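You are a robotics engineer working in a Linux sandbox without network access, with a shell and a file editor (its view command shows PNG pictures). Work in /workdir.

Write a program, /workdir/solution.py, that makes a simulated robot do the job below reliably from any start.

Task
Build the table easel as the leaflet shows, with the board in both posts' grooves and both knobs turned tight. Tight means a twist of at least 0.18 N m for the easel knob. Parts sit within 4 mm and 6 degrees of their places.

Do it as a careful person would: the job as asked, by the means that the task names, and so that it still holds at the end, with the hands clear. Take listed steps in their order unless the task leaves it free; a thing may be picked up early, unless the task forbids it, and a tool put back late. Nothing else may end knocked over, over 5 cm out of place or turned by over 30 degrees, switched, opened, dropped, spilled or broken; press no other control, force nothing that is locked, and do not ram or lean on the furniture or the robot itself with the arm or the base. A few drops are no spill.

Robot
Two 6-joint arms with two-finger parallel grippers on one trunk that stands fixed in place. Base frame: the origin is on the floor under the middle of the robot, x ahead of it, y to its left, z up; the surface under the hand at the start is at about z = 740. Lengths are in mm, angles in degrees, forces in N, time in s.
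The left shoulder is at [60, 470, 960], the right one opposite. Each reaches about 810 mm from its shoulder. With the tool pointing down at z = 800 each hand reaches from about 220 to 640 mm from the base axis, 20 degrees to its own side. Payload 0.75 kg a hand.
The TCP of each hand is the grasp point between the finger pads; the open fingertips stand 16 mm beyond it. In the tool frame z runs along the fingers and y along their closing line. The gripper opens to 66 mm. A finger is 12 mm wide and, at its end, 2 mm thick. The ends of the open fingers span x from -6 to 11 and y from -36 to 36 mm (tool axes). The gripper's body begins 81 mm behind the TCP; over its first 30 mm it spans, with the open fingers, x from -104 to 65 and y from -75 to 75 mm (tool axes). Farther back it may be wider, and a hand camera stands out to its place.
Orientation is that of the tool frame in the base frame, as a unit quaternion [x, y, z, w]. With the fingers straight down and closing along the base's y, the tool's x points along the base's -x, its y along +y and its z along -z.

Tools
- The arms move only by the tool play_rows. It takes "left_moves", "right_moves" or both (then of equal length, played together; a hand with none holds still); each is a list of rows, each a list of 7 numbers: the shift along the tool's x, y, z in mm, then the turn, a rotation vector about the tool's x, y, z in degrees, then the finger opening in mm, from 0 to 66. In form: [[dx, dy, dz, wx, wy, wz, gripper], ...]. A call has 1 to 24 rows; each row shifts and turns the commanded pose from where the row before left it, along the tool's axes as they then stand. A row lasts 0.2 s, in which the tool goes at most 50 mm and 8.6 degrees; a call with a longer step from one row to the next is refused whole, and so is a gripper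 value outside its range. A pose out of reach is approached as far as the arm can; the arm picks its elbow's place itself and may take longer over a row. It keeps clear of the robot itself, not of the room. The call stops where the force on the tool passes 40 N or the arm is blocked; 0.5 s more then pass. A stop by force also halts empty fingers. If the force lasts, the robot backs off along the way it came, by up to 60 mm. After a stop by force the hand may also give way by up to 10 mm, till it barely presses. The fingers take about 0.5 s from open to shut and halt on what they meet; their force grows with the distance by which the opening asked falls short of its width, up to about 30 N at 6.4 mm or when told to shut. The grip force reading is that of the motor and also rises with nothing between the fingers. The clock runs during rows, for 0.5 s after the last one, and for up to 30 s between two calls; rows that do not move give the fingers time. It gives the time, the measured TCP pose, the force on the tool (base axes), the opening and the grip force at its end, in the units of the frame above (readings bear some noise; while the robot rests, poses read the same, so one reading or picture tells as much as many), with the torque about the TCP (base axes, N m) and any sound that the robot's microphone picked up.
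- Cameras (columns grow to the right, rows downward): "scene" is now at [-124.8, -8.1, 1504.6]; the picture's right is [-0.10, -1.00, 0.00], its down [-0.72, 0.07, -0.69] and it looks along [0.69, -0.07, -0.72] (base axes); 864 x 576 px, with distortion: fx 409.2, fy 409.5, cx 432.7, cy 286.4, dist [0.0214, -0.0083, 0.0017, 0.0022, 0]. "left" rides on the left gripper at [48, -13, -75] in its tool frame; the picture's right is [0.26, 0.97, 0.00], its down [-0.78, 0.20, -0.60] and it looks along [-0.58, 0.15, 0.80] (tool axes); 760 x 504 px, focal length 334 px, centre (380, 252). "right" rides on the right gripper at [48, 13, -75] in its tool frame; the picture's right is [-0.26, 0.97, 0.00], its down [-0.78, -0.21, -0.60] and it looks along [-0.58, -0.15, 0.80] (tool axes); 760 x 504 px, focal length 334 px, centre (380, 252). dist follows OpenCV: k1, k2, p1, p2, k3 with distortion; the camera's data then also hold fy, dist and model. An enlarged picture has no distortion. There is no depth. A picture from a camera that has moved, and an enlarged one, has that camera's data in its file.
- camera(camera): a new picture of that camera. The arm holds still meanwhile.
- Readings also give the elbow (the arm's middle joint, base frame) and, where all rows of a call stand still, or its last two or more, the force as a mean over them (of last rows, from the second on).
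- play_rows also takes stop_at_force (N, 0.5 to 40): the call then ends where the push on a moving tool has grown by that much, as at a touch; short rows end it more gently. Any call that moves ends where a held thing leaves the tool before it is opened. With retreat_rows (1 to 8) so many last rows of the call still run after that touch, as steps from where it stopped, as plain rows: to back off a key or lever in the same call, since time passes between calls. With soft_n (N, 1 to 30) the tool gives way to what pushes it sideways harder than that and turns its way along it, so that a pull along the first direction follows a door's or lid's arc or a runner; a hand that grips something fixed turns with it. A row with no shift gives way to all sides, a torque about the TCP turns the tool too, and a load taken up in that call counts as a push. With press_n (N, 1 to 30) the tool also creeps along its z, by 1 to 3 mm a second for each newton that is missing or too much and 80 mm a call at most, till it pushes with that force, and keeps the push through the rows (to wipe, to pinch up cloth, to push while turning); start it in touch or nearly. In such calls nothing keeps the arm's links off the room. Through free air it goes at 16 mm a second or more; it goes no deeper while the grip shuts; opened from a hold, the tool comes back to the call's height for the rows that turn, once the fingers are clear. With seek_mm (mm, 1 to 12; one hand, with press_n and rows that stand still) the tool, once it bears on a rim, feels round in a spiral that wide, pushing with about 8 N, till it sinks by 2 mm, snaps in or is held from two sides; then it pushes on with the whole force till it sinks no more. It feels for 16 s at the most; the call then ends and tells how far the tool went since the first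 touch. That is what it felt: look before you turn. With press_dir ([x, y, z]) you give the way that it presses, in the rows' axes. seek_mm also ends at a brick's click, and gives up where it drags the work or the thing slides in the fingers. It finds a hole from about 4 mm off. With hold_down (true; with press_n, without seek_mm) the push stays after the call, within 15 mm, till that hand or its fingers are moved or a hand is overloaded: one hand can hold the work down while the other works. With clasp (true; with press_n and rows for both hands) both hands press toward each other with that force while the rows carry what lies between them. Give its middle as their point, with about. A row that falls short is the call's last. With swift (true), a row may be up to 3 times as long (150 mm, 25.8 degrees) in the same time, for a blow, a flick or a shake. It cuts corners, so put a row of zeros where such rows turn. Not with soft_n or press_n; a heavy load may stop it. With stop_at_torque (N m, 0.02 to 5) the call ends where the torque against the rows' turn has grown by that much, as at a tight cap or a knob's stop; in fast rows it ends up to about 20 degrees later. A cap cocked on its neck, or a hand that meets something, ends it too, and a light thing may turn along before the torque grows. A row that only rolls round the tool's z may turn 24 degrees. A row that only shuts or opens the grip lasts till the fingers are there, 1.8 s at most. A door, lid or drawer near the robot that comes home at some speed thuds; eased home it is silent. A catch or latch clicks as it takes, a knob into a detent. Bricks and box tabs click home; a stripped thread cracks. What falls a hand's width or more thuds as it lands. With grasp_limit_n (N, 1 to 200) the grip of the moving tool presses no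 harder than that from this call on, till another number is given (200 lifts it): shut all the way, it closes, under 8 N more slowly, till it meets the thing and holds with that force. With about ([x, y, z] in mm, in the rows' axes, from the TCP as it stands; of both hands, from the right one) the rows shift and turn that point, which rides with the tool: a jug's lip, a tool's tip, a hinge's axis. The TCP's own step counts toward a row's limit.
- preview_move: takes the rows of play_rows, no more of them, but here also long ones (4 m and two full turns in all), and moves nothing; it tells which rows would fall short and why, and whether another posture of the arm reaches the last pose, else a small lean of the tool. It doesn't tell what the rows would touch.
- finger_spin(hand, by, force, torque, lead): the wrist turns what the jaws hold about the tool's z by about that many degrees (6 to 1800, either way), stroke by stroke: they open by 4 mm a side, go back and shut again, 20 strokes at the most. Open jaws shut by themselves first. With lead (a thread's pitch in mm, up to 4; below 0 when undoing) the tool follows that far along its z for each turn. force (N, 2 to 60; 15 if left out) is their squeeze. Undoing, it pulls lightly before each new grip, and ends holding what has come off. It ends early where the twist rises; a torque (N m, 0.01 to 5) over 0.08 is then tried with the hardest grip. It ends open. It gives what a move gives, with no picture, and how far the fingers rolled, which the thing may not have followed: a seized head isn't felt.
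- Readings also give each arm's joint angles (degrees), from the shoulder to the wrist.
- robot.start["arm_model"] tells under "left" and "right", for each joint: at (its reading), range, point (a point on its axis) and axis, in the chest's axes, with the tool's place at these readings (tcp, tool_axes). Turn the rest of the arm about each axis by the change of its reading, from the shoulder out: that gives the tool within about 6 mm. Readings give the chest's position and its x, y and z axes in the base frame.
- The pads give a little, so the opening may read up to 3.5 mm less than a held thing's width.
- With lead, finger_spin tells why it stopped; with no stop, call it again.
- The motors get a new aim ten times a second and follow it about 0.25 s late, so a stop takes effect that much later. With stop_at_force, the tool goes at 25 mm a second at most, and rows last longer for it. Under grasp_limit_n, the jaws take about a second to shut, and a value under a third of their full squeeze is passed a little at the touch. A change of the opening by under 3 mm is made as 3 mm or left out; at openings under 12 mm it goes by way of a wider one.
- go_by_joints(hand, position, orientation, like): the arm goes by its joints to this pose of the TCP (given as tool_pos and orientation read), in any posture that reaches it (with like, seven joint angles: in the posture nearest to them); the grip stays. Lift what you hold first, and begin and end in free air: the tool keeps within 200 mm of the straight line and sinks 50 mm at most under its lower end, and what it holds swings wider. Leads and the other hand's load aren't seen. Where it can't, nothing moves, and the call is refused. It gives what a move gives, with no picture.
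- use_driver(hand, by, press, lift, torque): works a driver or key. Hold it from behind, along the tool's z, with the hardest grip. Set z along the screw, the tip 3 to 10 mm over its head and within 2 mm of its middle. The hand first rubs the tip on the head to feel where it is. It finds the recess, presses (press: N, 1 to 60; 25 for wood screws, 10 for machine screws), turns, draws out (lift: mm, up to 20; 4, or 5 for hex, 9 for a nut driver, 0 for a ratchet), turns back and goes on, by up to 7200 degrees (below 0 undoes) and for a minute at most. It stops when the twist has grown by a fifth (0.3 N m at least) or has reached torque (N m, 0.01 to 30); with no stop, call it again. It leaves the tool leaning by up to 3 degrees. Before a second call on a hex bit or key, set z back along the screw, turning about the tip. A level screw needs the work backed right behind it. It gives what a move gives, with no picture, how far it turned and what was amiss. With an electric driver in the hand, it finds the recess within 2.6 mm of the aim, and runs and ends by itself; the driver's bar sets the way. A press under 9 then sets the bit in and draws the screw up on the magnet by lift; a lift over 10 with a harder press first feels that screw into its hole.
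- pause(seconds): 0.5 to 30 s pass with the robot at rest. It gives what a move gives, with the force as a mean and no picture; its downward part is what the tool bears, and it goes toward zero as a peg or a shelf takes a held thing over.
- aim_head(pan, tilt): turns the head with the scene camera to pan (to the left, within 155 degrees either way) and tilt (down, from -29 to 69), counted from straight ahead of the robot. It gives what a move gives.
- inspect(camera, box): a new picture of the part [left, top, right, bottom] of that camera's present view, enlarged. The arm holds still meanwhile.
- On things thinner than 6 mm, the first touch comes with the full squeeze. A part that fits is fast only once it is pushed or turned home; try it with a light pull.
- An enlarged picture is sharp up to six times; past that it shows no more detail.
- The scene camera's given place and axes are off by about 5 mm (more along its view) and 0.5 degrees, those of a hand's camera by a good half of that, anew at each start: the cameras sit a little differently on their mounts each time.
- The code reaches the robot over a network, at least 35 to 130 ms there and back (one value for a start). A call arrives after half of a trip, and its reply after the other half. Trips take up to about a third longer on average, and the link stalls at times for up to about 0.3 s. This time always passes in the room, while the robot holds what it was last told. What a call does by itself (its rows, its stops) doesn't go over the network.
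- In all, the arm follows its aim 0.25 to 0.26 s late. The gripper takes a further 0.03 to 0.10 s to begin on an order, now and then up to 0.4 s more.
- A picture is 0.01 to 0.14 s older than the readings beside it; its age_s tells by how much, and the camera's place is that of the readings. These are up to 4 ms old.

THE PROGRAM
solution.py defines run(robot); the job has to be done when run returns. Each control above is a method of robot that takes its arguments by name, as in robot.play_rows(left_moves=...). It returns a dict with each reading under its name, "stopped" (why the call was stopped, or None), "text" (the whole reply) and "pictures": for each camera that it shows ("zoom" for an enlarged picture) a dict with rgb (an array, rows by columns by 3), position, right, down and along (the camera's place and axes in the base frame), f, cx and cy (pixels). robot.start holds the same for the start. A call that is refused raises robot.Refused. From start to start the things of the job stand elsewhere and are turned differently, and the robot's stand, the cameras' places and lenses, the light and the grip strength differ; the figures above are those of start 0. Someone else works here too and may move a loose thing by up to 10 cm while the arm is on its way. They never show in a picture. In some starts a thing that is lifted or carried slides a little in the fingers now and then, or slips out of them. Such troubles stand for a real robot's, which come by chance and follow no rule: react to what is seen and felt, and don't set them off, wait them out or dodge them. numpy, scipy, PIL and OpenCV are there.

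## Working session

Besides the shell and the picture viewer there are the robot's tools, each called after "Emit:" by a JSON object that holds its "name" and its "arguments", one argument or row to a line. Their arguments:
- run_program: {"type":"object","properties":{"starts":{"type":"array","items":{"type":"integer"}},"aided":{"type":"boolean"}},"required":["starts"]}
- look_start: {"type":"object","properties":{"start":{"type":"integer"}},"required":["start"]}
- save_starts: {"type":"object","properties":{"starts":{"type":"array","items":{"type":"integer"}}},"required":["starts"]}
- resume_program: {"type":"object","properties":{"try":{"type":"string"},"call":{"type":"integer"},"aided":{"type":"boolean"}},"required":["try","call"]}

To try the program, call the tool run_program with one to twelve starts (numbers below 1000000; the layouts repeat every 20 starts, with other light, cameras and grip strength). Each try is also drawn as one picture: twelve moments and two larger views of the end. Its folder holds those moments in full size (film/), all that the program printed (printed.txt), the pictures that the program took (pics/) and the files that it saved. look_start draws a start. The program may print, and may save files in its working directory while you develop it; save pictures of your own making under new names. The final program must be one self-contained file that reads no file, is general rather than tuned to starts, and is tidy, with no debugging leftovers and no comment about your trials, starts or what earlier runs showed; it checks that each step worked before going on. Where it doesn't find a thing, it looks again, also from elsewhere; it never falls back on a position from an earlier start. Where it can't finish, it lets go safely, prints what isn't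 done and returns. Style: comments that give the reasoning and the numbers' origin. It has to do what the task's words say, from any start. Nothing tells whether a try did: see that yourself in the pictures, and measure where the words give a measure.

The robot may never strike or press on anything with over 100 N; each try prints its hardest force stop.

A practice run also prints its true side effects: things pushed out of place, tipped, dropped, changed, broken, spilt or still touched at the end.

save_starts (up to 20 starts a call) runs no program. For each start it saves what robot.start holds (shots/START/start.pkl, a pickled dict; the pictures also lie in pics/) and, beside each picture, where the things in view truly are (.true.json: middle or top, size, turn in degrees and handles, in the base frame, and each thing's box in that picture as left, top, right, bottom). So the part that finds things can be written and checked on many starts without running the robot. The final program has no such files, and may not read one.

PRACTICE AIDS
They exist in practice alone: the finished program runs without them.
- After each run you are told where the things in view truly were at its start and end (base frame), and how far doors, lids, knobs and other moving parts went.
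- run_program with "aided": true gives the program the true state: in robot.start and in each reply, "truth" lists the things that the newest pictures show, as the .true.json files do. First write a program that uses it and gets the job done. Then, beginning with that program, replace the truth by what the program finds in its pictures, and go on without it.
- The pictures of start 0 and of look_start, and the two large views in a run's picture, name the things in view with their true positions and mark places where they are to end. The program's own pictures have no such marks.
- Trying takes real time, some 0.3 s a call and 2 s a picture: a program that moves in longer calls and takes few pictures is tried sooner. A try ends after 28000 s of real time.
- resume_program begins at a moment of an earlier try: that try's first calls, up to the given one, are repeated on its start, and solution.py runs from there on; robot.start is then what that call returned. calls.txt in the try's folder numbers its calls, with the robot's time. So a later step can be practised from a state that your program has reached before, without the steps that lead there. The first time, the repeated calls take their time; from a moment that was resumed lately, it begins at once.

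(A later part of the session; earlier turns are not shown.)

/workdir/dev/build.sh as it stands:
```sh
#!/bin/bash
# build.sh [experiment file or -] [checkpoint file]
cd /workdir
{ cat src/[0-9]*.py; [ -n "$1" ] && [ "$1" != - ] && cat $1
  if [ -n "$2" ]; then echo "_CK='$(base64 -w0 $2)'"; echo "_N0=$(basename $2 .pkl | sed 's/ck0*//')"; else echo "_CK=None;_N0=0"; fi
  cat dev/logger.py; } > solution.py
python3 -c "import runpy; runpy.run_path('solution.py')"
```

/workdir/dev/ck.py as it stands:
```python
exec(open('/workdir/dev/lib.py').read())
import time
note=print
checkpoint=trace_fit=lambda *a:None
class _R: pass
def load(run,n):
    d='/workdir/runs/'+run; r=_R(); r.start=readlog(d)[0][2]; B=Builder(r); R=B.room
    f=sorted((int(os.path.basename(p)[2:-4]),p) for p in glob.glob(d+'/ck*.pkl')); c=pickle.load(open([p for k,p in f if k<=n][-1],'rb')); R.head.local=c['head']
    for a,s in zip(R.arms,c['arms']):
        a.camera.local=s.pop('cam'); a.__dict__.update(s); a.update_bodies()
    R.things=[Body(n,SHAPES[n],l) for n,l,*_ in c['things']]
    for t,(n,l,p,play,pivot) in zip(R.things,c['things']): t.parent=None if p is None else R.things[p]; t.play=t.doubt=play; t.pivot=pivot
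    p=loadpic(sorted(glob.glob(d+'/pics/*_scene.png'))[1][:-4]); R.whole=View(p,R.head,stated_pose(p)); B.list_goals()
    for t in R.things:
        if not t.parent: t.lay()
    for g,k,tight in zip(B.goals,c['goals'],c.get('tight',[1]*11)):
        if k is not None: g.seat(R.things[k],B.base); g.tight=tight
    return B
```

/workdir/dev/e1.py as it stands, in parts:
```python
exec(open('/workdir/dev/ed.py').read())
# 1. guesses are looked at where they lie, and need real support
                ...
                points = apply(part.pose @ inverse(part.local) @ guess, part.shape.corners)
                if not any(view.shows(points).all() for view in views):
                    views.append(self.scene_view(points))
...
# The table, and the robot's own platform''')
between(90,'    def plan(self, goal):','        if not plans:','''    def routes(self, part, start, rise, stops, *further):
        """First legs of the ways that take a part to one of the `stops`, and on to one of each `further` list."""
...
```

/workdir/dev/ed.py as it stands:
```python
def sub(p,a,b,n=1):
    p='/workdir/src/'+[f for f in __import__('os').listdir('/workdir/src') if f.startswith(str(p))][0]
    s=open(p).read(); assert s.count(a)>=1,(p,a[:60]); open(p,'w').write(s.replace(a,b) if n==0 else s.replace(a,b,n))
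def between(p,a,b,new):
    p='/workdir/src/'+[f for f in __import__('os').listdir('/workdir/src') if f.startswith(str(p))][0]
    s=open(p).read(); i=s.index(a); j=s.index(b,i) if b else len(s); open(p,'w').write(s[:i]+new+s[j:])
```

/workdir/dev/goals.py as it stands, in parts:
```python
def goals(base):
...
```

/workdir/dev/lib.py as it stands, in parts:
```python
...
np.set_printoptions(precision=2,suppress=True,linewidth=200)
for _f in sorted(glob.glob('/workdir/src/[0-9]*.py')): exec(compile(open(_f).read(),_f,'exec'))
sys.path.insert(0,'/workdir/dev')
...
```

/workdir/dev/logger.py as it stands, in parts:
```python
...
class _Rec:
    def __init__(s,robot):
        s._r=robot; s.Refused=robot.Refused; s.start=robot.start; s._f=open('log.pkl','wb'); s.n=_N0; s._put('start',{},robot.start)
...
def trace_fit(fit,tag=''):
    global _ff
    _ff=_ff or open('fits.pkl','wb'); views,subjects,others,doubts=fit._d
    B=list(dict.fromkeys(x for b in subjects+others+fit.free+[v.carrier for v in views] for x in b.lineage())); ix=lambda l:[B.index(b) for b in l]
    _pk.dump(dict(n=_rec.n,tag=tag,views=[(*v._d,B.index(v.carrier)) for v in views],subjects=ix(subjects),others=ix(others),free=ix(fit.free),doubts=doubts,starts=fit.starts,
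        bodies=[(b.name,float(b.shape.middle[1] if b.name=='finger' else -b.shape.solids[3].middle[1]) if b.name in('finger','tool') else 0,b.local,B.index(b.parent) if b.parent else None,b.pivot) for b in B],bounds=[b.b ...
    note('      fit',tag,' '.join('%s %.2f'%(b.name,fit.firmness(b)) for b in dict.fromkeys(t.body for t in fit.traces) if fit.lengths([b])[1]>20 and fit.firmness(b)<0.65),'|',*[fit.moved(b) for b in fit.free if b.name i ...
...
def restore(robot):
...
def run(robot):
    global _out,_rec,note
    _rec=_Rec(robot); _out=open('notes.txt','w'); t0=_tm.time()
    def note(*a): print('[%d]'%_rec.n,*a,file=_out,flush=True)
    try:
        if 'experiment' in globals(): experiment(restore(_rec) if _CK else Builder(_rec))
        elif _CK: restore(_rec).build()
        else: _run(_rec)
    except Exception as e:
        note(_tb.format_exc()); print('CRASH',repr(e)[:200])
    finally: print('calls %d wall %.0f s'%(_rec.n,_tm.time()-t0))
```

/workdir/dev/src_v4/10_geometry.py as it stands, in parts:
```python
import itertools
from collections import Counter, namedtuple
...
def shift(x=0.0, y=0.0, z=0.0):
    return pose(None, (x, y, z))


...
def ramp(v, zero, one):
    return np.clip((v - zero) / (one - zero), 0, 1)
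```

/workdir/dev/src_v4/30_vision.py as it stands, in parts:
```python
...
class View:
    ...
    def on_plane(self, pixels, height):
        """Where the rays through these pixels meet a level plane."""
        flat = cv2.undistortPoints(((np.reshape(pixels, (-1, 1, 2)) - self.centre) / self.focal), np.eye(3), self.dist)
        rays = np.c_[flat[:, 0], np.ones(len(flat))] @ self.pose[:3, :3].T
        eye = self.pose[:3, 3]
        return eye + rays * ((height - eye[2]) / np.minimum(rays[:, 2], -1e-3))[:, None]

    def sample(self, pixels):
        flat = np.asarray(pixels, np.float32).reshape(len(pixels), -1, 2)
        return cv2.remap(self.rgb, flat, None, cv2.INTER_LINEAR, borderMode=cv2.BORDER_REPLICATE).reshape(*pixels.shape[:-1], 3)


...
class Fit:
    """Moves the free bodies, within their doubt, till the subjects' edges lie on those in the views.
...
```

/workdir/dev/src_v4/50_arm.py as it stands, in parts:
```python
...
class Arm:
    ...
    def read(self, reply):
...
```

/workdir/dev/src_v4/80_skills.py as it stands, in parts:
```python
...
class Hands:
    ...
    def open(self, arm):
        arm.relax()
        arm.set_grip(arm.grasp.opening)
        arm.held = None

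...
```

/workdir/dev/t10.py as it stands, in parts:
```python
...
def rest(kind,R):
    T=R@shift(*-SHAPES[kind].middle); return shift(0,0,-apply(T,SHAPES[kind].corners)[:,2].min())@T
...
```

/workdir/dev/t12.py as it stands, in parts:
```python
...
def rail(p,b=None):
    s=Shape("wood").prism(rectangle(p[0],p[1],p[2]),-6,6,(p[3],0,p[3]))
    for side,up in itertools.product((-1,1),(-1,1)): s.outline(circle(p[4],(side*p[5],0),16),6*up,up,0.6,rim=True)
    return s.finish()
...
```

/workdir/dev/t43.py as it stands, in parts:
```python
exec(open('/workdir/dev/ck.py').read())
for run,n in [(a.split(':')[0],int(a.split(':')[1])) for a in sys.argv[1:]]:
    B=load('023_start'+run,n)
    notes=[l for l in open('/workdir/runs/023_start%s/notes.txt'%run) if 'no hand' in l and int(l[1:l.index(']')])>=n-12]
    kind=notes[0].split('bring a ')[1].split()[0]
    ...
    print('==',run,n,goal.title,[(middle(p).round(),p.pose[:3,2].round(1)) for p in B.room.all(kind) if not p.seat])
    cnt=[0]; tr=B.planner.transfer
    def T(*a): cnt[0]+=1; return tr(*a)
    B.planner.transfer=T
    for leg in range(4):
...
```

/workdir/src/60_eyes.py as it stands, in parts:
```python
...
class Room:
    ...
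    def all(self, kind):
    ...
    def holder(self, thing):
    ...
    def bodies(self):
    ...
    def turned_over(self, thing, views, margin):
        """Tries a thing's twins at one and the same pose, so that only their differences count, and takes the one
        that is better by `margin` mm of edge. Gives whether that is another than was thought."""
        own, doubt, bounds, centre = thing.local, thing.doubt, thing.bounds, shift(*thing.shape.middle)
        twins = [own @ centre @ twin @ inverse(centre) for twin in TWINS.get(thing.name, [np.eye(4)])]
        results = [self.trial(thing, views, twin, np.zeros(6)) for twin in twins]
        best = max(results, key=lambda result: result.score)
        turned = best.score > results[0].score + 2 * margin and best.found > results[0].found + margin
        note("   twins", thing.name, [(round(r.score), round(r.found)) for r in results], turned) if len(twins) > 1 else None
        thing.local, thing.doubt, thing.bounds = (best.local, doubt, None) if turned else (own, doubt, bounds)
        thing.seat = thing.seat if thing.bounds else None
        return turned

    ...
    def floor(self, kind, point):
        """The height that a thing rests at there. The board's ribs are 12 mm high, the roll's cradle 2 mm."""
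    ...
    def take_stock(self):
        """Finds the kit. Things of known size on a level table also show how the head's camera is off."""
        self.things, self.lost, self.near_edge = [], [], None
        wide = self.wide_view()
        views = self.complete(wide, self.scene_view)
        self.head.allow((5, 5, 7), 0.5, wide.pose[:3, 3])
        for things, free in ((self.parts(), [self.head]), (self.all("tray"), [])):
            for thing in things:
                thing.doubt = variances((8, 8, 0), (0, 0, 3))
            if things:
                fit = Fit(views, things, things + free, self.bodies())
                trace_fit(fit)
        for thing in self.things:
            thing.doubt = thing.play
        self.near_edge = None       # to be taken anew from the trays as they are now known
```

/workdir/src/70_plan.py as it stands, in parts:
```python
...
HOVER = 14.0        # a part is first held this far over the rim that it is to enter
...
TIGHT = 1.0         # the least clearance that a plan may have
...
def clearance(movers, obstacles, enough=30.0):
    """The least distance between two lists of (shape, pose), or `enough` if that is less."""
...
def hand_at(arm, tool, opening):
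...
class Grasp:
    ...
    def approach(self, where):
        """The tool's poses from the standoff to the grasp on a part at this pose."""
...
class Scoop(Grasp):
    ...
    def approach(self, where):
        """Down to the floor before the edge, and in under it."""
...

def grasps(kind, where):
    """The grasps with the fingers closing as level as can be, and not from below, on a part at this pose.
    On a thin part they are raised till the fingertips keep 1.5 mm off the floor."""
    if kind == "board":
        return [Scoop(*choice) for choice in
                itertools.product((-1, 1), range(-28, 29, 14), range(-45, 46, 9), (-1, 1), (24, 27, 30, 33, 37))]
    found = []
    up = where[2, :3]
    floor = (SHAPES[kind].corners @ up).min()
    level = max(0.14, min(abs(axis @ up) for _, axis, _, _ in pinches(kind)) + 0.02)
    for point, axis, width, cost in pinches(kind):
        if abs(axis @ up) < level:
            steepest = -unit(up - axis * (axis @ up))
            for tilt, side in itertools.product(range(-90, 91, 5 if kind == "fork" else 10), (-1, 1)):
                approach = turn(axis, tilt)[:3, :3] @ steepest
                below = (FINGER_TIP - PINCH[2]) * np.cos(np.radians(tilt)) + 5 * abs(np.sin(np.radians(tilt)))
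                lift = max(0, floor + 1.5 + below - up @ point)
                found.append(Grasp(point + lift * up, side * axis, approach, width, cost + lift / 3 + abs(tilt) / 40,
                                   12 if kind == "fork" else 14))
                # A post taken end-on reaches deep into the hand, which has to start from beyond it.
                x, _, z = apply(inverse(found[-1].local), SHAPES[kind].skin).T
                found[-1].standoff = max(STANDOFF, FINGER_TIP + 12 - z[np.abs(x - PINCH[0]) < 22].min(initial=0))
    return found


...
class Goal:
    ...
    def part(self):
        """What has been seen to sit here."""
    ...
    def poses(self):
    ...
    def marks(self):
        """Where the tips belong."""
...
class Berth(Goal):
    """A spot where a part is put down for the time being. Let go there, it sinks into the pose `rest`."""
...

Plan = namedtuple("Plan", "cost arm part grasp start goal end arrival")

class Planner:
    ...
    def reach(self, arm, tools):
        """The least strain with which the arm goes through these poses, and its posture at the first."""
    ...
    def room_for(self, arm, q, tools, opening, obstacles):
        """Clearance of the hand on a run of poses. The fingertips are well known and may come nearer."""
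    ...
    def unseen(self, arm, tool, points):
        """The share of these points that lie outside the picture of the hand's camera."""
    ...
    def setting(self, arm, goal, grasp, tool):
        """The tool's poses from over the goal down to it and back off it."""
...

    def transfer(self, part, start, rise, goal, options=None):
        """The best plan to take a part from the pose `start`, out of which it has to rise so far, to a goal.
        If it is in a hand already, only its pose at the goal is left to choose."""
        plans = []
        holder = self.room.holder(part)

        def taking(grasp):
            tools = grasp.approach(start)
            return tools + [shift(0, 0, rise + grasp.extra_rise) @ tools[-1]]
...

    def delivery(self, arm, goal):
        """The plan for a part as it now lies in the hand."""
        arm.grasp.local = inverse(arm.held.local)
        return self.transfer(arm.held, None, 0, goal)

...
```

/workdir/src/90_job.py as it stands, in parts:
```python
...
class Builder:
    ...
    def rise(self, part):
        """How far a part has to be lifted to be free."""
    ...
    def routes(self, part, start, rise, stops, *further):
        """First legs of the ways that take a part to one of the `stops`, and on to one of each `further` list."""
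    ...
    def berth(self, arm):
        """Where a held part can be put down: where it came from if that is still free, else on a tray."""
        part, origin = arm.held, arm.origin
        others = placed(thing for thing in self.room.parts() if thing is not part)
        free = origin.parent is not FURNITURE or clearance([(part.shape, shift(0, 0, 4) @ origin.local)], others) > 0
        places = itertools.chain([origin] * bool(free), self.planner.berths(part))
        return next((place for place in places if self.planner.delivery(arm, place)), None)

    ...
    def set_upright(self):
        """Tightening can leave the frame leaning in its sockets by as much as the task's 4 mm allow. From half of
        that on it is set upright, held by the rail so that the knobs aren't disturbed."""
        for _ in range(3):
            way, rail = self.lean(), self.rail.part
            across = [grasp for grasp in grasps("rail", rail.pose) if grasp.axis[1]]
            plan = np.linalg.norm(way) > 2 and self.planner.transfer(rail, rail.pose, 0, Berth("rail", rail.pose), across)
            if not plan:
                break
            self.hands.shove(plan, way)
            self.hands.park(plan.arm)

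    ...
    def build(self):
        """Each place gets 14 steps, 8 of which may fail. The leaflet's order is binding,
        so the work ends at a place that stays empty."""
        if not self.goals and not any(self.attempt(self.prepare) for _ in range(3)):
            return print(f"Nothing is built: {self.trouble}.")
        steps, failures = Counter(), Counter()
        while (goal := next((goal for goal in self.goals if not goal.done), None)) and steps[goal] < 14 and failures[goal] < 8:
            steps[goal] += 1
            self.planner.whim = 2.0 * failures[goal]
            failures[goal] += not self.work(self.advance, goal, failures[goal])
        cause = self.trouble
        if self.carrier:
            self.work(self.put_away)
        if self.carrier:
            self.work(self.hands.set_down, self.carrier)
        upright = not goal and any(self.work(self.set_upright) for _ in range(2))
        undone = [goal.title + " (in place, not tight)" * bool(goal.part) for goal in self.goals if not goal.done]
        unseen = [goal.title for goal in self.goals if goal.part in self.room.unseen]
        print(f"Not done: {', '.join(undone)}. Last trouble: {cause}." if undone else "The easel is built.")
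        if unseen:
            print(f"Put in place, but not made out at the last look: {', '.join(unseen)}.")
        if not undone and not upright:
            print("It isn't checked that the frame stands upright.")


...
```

```bash
cd /workdir; cat > dev/e2.py <<'E'
exec(open('/workdir/dev/ed.py').read())
between(70,'    def transfer(self, part, start, rise, goal, options=None):','    def delivery(','''    def takings(self, part, start, rise, options):
        """Those of these grasps with which a hand can take a part from the pose `start` and lift it so far."""
        found = []
        for arm, grasp in itertools.product(self.room.arms, options):
            tools = grasp.approach(start)
            tools.append(shift(0, 0, rise + grasp.extra_rise) @ tools[-1])
            cost, q = self.reach(arm, tools)
            if q is not None:
                room = functools.cache(functools.partial(self.room_to_take, arm, q, tools, grasp, part))
                found.append(Taking(grasp.cost + cost, arm, grasp, q, room))
        return found

    def room_to_take(self, arm, q, tools, grasp, part):
        """The fingers have to pass the part itself too, and a tray's rim mustn't lie between them and it."""
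        obstacles = self.obstacles(arm, [part])
        if clearance(hand_at(arm, grasp.local, grasp.opening), [(part.shape, np.eye(4))]) < 2.5:
            return -np.inf
        shut = [] if isinstance(grasp, Scoop) else hand_at(arm, tools[2], grasp.width + 2)[1:]
        return min(self.room_for(arm, q, tools, grasp.opening, obstacles), clearance(shut, obstacles, 8) + 2)

    def transfer(self, part, takings, goal):
        """The best plan to bring a part to a goal after one of these takings."""
        plans, tried, held = [], {}, bool(self.room.holder(part))
        for taking, end in itertools.product(takings, goal.poses()):
            arm, tool = taking.arm, end @ taking.grasp.local
            if tool[2, 2] < 0.1 + 0.3 * held:
                key = arm, (tool.round(1) + 0).tobytes()    # on a round part many grasps and turns come to the same
                if key not in tried:
                    cost, q = self.reach(arm, self.setting(arm, goal, taking.grasp, tool))
                    tried[key] = cost + 4 * self.unseen(arm, tool, goal.marks()), q
                cost, q = tried[key]
                if q is not None:
                    cost += taking.cost + self.whim * self.lot.random()
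                    plans.append((Plan(cost, arm, part, taking.grasp, taking.posture, goal, end, q), taking))
        best = None
        needed = TIGHT - 3 * held       # once the part is in the hand, the margins may be used up
        for plan, taking in sorted(plans, key=lambda pair: pair[0].cost):
            if best and plan.cost >= best.cost:
                break
            arm, grasp = plan.arm, plan.grasp
            least, tool = taking.room(), plan.end @ grasp.local
            if least > needed:
                tools = self.setting(arm, goal, grasp, tool)
                least = min(least, self.room_for(arm, plan.arrival, tools, grasp.opening, self.obstacles(arm, [part])))
            if least > needed:
                screened = self.screened(arm, shift(0, 0, goal.depth + 6) @ tool, grasp.width, goal.marks() + goal.depth * Z)
                plan = plan._replace(cost=plan.cost + 6 * ramp(least, 8, TIGHT) ** 2 + 3 * screened)
                best = min(best or plan, plan, key=lambda plan: plan.cost)
        return best

''')
sub(70,'return self.transfer(arm.held, None, 0, goal)','return self.transfer(arm.held, [Taking(0, arm, arm.grasp, arm.q, lambda: np.inf)], goal)')
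sub(70,'''Plan = namedtuple(''','''Taking = namedtuple("Taking", "cost arm grasp posture room")       # `room` is worked out only when it is called
Plan = namedtuple(''')
sub(10,'import itertools','import functools\nimport itertools')
sub(70,'def grasps(kind, where):','def grasps(kind, where, spare=14):')
sub(70,'''    On a thin part they are raised till the fingertips keep 1.5 mm off the floor."""''','''    The fingers open by `spare` mm more than it is wide. On a thin part they are raised to keep 1.5 mm off the floor."""''')
sub(70,'12 if kind == "fork" else 14))','min(spare, 12) if kind == "fork" else spare))')
between(90,'    def routes(self','        if not plans:','''    def routes(self, part, takings, stops, *further):
        """First legs of the ways that bring a part to one of the `stops`, and on to one of each `further` list."""
        for stop in stops:
            first = self.planner.transfer(part, takings, stop)
            if first and further:
                anew = self.planner.takings(part, first.end, max(30, stop.depth + HOVER), grasps(part.name, first.end))
                if rest := next(self.routes(part, anew, *further), None):
                    yield first._replace(cost=first.cost + rest.cost)
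            elif first:
                yield first

    def plans(self, part, goal):
        """Lists of plans for a part, from the plain ones to the last resorts. One that has fallen may have to be laid
        down otherwise first, a round one perhaps on its side; and it may leave the fingers only 3 mm on either side."""
        stations = self.stations(goal)
        for spare in (14, 6):
            takings = self.planner.takings(part, part.pose, self.rise(part), grasps(part.name, part.pose, spare))
            yield self.routes(part, takings, [goal])
            yield self.routes(part, takings, stations, [goal])
            takings = [taking for taking in takings if taking.room() > TIGHT]
            berths = self.planner.berths(part)
            yield self.routes(part, takings, berths, [goal])
            stops = (self.planner.berths(part, True), berths) if goal.kind in ("cup", "knob") else (berths, stations)
            yield self.routes(part, takings, *stops, [goal])

    def plan(self, goal):
        """The best plan that brings a part to the goal or nearer to it, with as few stops on the way as can be."""
        earlier = [other.part for other in self.goals[:self.goals.index(goal)]]
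        plans = []
        for rivals in zip(*[self.plans(part, goal) for part in self.room.all(goal.kind) if part not in earlier]):
            if plans := [plan for routes in rivals for plan in itertools.islice(routes, 3)]:
                break
''')
sub(90,'''            plan = np.linalg.norm(way) > 2 and self.planner.transfer(rail, rail.pose, 0, Berth("rail", rail.pose), across)
''','''            plan = np.linalg.norm(way) > 2 and self.planner.transfer(
                rail, self.planner.takings(rail, rail.pose, 0, across), Berth("rail", rail.pose))
''')
sub(90,'places = itertools.chain([origin] * bool(free), self.planner.berths(part))','places = [origin] * bool(free) + self.planner.berths(part)')
E
python3 dev/e2.py; sed -i 's/^    cnt=\[0\]; tr=B.planner.transfer/    cnt=[0]; tr=Planner.transfer.__get__(B.planner)/' dev/t43.py
(timeout 550 python3 dev/t43.py 92:820 94:108 94:192 94:275 > dev/o1.txt 2>&1 &) ; timeout 550 python3 dev/t43.py 95:940 99:146 99:732 81:114 81:230; sleep 20; cat dev/o1.txt; cat dev/t13.py
```

```text
== 95 940 left cup [(array([355., 224., 771.]), array([-0.,  0., -1.]))]
PLAN left cup -> tray 10.1 left [ 0.  0. 38.] [-21.  22. 116. -38.  51. -58.] [-13.  47.  95. -43.  85. 150.]
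    127 s [20] [369. 269. 766.] [-0.7 -0.7  0. ]
PLAN left cup -> left cup 21.0 left [ 0.  0. 44.] [ -67.   33.  114.   55.   65. -145.] [-58.  16. 128.  67.  -9. 124.]
    3 s [1] [287.  83. 775.] [-0.  0.  1.]
== 99 146 left fork [(array([441., 175., 746.]), array([ 0.6, -0.8, -0. ]))]
PLAN left fork -> tray 16.2 left [-0.   -2.55 26.  ] [ -35.   28.  105.  -11.   32. -149.] [-26.  30. 108. -10.  55. -13.]
    12 s [7] [352. 294. 750.] [-1.   0.1 -0. ]
PLAN left fork -> left fork 7.9 left [-0.04 -2.94 45.99] [-60.  23. 153. -61. -48.   7.] [-31.  27. 107. -64.  38. -69.]
    2 s [1] [407. 121. 783.] [-0. -0.  1.]
== 99 732 left cup [(array([586., 389., 766.]), array([-0., -1., -0.]))]
no hand can bring a cup to its place 2 [74]
== 81 114 right fork [(array([368., 207., 749.]), array([1. , 0.1, 0. ])), (array([368., 183., 765.]), array([1. , 0.2, 0. ]))]
no hand can bring a fork to its place 18 [40]
== 81 230 right post [(array([ 572., -204.,  755.]), array([0.8, 0.6, 0. ]))]
PLAN right post -> tray 16.6 right [ 0.  0. 65.] [ 25.  36.  90.   5.  33. -12.] [  24.   52.   64.    7.   81. -154.]
    9 s [14] [ 470. -246.  755.] [-1. -0. -0.]
PLAN right post -> socket 5.4 right [  0.   0. 136.] [ 35.  23. 112. -10.  35.  45.] [  30.   23.  128.  -69.  -69. -148.]
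    8 s [7] [339. -99. 838.] [-0. -0.  1.]
PLAN right post -> right post 1.2 right [  0.   0. 124.] [ 54.  21.  77.  -2.  81. -32.] [ 53.  23.  86.  -2.  70. 148.]
    1 s [1] [339. -99. 838.] [-0. -0.  1.]
== 92 820 right knob [(array([ 353., -147.,  755.]), array([-0.,  0., -1.]))]
PLAN right knob -> tray 10.5 right [ 0.   -0.   11.82] [  23.   37.  108.   62.   58. -140.] [ 35.  45.  85.  -7.  87. -10.]
    31 s [71] [ 366. -293.  758.] [-0.7 -0.7 -0. ]
PLAN right knob -> right knob 1.9 right [ 0.  0. 13.] [ 30.  18. 119.  -0.  42. -17.] [ 71.  30. 107.  75. -79. 136.]
    0 s [1] [404. -87. 957.] [0. 0. 1.]
== 94 108 right fork [(array([334., 180., 750.]), array([ 1. , -0.2,  0. ])), (array([357., 219., 750.]), array([ 1. , -0.2,  0. ]))]
PLAN right fork -> right fork 14.3 left [-0.07 -2.29 54.02] [-31.  59.  55. -11. 107. 164.] [-50.  50.  67. -59.  37. -98.]
    17 s [10] [ 390. -111.  782.] [ 0. -0.  1.]
== 94 192 right post [(array([ 525., -204.,  751.]), array([ 1. ,  0.1, -0. ]))]
no hand can bring a post to its place 6 [16]
== 94 275 left cup [(array([331., 339., 766.]), array([-0.9,  0.4, -0. ]))]
PLAN left cup -> tray 7.6 left [ 0.  0. 38.] [-24.  10. 131.  -1.  41.  -1.] [-28.  28. 110.   8.  64. -72.]
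    109 s [14] [350. 342. 764.] [-0.8 -0.6  0. ]
PLAN left cup -> left cup 23.4 left [ 0.  0. 44.] [ -60.   25.  134. -116.  -55.   25.] [ -55.   18.  125. -107.    9.  -64.]
    2 s [1] [286.  64. 775.] [-0. -0.  1.]
exec(open('/workdir/dev/lib.py').read())
import time
note=lambda *a:print("    ",*a[1:7],end="") if a[0]=="PLAN" else None
checkpoint=trace_fit=lambda *a:None
class R: pass
def mock(i):
    r=R(); r.start=pickle.load(open(f'/workdir/shots/{i}/start.pkl','rb')); B=Builder(r); room=B.room
    for a in room.arms:
        a.camera.local=inverse(forward(a.side,a.q))@stated_pose(r.start['pictures'][a.hand]); a.q=B.hands.home(a); a.update_bodies()
    room.things=truth_bodies(i); p=r.start['pictures']['scene']; room.whole=View(p,room.head,stated_pose(p)); B.list_goals(); return B
def dry(i):
    B=mock(i); room=B.room; P=B.planner; print('start',i)
    if room.missing(): print('   missing',room.missing()); return
    while (path:=B.base_path()):
        t=time.time()
        while not P.drag(B.base,path): path=path[:-2]; assert len(path)>1
        B.base.pose=path[-1]; print('    drag %.1fs'%(time.time()-t),len(path),path[-1][:2,3])
    for g in B.goals:
        while not g.part:
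            t=time.time()
            try: p=B.plan(g)
            except Trouble as e:
                print('   FAIL',g.title,e); part=[x for x in room.all(g.kind) if all(x is not o.part for o in B.goals)][0]; part.pose=g.poses()[0]; g.seat(part,B.base); break
            t1=time.time(); a=p.arm; a.opening=p.grasp.opening; n=[]
            try:
                n.append(len(P.way(a,p.start))); tools=p.grasp.approach(p.part.pose); tools.append(shift(0,0,B.rise(p.part))@tools[-1]); a.q=a.trace(tools,p.start)[-1]; a.opening=p.grasp.width; a.update_bodies()
                p.part.attach(a.tool); p.part.local=inverse(p.grasp.local); a.held=p.part
                n.append(len(P.way(a,p.arrival))); a.held=None; p.part.parent=None; p.part.local=p.end
                a.q=a.trace(P.setting(p.end@p.grasp.local,p.goal,p.grasp),p.arrival)[-1]; a.opening=p.grasp.opening; a.update_bodies()
                n.append(len(P.way(a,B.hands.home(a))))
            except Trouble as e: print('   FAIL way',n,e)
            a.held=None; p.part.parent=None; p.part.local=p.end; a.q=B.hands.home(a); a.update_bodies()
            print('         plan %.1fs ways %.1fs'%(t1-t,time.time()-t1),n,'z',(p.end@p.grasp.local)[:3,2])
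            p.goal.seat(p.part,B.base)
if __name__=='__main__':
  for i in map(int,sys.argv[1:]): dry(i)
```

```bash
cd /workdir; sed -i 's/P.setting(p.end@p.grasp.local,p.goal,p.grasp)/P.setting(a,p.goal,p.grasp,p.end@p.grasp.local)/' dev/t13.py; (timeout 570 python3 dev/t13.py 0 1 2 3 4 > dev/o1.txt 2>&1 &) ; timeout 570 python3 dev/t13.py 7 16 8 13 10 > dev/o2.txt 2>&1; sleep 5; grep -c . dev/o1.txt dev/o2.txt; grep -h "start\|FAIL\|missing\|Error\|tray" dev/o1.txt dev/o2.txt; sed -n 1,18p dev/o2.txt | cut -c1-200
```

```text
dev/o1.txt:0
dev/o2.txt:0
```

```bash
cd /workdir; export OMP_NUM_THREADS=1 OPENBLAS_NUM_THREADS=1; (timeout 500 python3 -u dev/t13.py 0 1 > dev/o1.txt 2>&1 &) ; timeout 500 python3 -u dev/t13.py 7 16 > dev/o2.txt 2>&1; sleep 5; cat dev/o1.txt dev/o2.txt | cut -c1-200
```

```text
start 0
    drag 1.6s 7 [344.43 -61.85]
     right fork -> right fork 10.8 left [ 0.   -3.28 46.  ]         plan 3.2s ways 20.5s [3, 2, 1] z [-0.   -0.82 -0.57]
     left fork -> left fork 5.5 left [ 0.   -2.59 46.  ]         plan 1.4s ways 2.9s [1, 3, 2] z [-0.   -0.97 -0.26]
     paper roll -> paper roll 2.0 right [0. 0. 0.]         plan 1.2s ways 1.9s [1, 2, 1] z [-0. -0. -1.]
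     left post -> left post 6.2 right [  0.   0. 100.]         plan 1.3s ways 4.1s [1, 3, 2] z [-0.    0.98 -0.17]
     right post -> socket 7.9 right [  0.   0. 100.]         plan 4.4s ways 4.7s [2, 3, 2] z [ 0.    0.98 -0.17]
     right post -> right post 1.2 right [  0.   0. 124.]         plan 1.4s ways 1.6s [2, 2, 2] z [ 0.  0. -1.]
     board -> board 26.3 left [ 20.95   0.   -68.29]         plan 2.8s ways 6.9s [2, 2, 2] z [ 0.   -0.59 -0.81]
     rail -> rail 5.0 right [0.  0.  1.5]         plan 0.5s ways 3.5s [1, 3, 1] z [ 0.  0. -1.]
     left knob -> left knob 2.5 right [ 0.  0. 13.]         plan 5.6s ways 2.3s [1, 2, 2] z [ 0.3   0.17 -0.94]
     right knob -> right knob 0.0 right [ 0.  0. 13.]         plan 0.7s ways 1.4s [1, 2, 1] z [ 0.  0. -1.]
     right cup -> right cup 11.4 left [ 0.  0. 44.]         plan 27.3s ways 6.5s [1, 3, 3] z [ 0.45 -0.45 -0.77]
     left cup -> left cup 4.5 left [ 0.  0. 38.]         plan 28.5s ways 8.0s [1, 4, 3] z [ 0.34 -0.   -0.94]
start 1
    drag 2.2s 20 [342.13   0.  ]
     right fork -> right fork 7.5 left [ 0.   -3.28 46.  ]         plan 3.6s ways 5.2s [2, 2, 1] z [-0.   -0.82 -0.57]
     left fork -> left fork 5.6 left [ 0.   -2.59 46.  ]         plan 1.6s ways 2.6s [1, 3, 2] z [-0.   -0.97 -0.26]
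     paper roll -> paper roll 2.4 right [0. 0. 0.]         plan 1.2s ways 1.2s [1, 2, 1] z [-0.    0.17 -0.98]
     left post -> left post 4.7 right [  0.   0. 148.]start 7
    drag 2.5s 19 [309.21 -30.85]
     right fork -> right fork 7.7 left [ 0.   -3.28 46.  ]         plan 4.8s ways 6.0s [2, 3, 1] z [-0.   -0.71 -0.71]
     left fork -> left fork 5.5 left [ 0.   -2.59 46.  ]         plan 2.0s ways 2.8s [1, 3, 2] z [-0.   -0.97 -0.26]
     paper roll -> paper roll 2.0 right [0. 0. 0.]         plan 1.1s ways 1.3s [1, 2, 1] z [-0. -0. -1.]
     left post -> left post 4.5 right [  0.   0. 136.]         plan 2.0s ways 14.3s [1, 3, 2] z [-0.    0.98 -0.17]
     right post -> socket 7.0 right [  0.   0. 148.]         plan 3.6s ways 19.1s [1, 3, 1] z [ 0.  1. -0.]
     right post -> right post 1.2 right [  0.   0. 124.]         plan 1.5s ways 1.5s [2, 2, 2] z [ 0.  0. -1.]
     board -> board 16.9 left [ -5.45   0.   -67.31]         plan 2.8s ways 4.2s [1, 3, 2] z [ 0.   -0.45 -0.89]
     rail -> rail 5.0 right [0.  0.  1.5]         plan 0.6s ways 1.6s [1, 2, 1] z [ 0.  0. -1.]
     left knob -> left knob 2.6 right [ 0.  0. 13.]         plan 4.4s ways 2.7s [1, 2, 1] z [-0.25  0.43 -0.87]
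     right knob -> right knob 0.0 right [ 0.  0. 13.]         plan 0.7s ways 1.5s [1, 3, 1] z [ 0.  0. -1.]
     right cup -> right cup 16.0 left [ 0.  0. 44.]         plan 39.8s ways 12.5s [1, 4, 3] z [ 0.34 -0.   -0.94]
     left cup -> left cup 4.6 left [ 0.  0. 38.]         plan 26.4s ways 8.3s [1, 4, 3] z [ 0.34 -0.   -0.94]
start 16
   missing ['tray']
```

```bash
cd /workdir; cat > dev/e3.py <<'E'
exec(open('/workdir/dev/ed.py').read())
sub(60,'''        note("   twins", thing.name, [(round(r.score), round(r.found)) for r in results], turned) if len(twins) > 1 else None
''','''        note("   twins", thing.name, [(round(r.score), round(r.found)) for r in results], turned)
''')
sub(60,'''                fit = Fit(views, things, things + free, self.bodies())
                trace_fit(fit)
''','''                Fit(views, things, things + free, self.bodies())
''')
sub(90,'if not self.goals and not any(','if not any(')
E
python3 dev/e3.py
python3 - <<'E'
s=open('/workdir/dev/logger.py').read()
s=s.replace("elif _CK: restore(_rec).build()","elif _CK: B=restore(_rec); B.prepare=lambda: None; B.build()")
open('/workdir/dev/logger.py','w').write(s)
E
cat > dev/final.py <<'E'
"""final.py [out]: the source without its development lines"""
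import ast,glob,sys
src=''.join(open(f).read() for f in sorted(glob.glob('/workdir/src/[0-9]*.py')))
lines=src.split('\n'); drop=set()
for n in ast.walk(ast.parse(src)):
    if isinstance(n,ast.Expr) and isinstance(n.value,ast.Call) and getattr(n.value.func,'id','') in('note','trace_fit','checkpoint'):
        drop|=set(range(n.lineno-1,n.end_lineno))
out='\n'.join(l for k,l in enumerate(lines) if k not in drop)
import re
out=re.sub(r'\n{4,}','\n\n\n',out).rstrip('\n')+'\n'
t=ast.parse(out)
names={n.id for n in ast.walk(t) if isinstance(n,ast.Name) and isinstance(n.ctx,ast.Load)}|{n.attr for n in ast.walk(t) if isinstance(n,ast.Attribute) and isinstance(n.ctx,ast.Load)}
defs={n.name for n in ast.walk(t) if isinstance(n,(ast.FunctionDef,ast.ClassDef))}|{n.id for n in ast.walk(t) if isinstance(n,ast.Name) and isinstance(n.ctx,ast.Store)}|{n.attr for n in ast.walk(t) if isinstance(n,ast.Attribute) and isinstance(n.ctx,ast.Store)}|{a.arg for n in ast.walk(t) if isinstance(n,ast.arguments) for a in n.args+[n.vararg] if a}
import builtins
imports={(a.asname or a.name) for n in ast.walk(t) if isinstance(n,(ast.Import,ast.ImportFrom)) for a in n.names}
print('unused',defs-names-{'run','_','__init__','__len__'},imports-names)
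print('undefined',{n.id for n in ast.walk(t) if isinstance(n,ast.Name)}-defs-imports-set(dir(builtins))-{n.name for n in ast.walk(t) if isinstance(n,ast.ExceptHandler)})
print('lines',out.count('\n'),'longest',max(map(len,out.split('\n'))))
open(sys.argv[1] if len(sys.argv)>1 else '/workdir/dev/final_out.py','w').write(out)
E
python3 dev/final.py; dev/build.sh -
```

```text
unused {'on_plane'} set()
undefined {'pace'}
lines 2714 longest 133
```

```bash
cd /workdir; grep -l on_plane dev/*.py; cat > dev/e4.py <<'E'
exec(open('/workdir/dev/ed.py').read())
between(30,'    def on_plane(','    def sample(','')
E
python3 dev/e4.py; dev/build.sh -; rm -rf dev/src_v4; cp -r src dev/src_v4; df -h /workdir | tail -1
```

```text
dev/final_out.py
/dev/vda        252G  9.4G   72G  12% /
```

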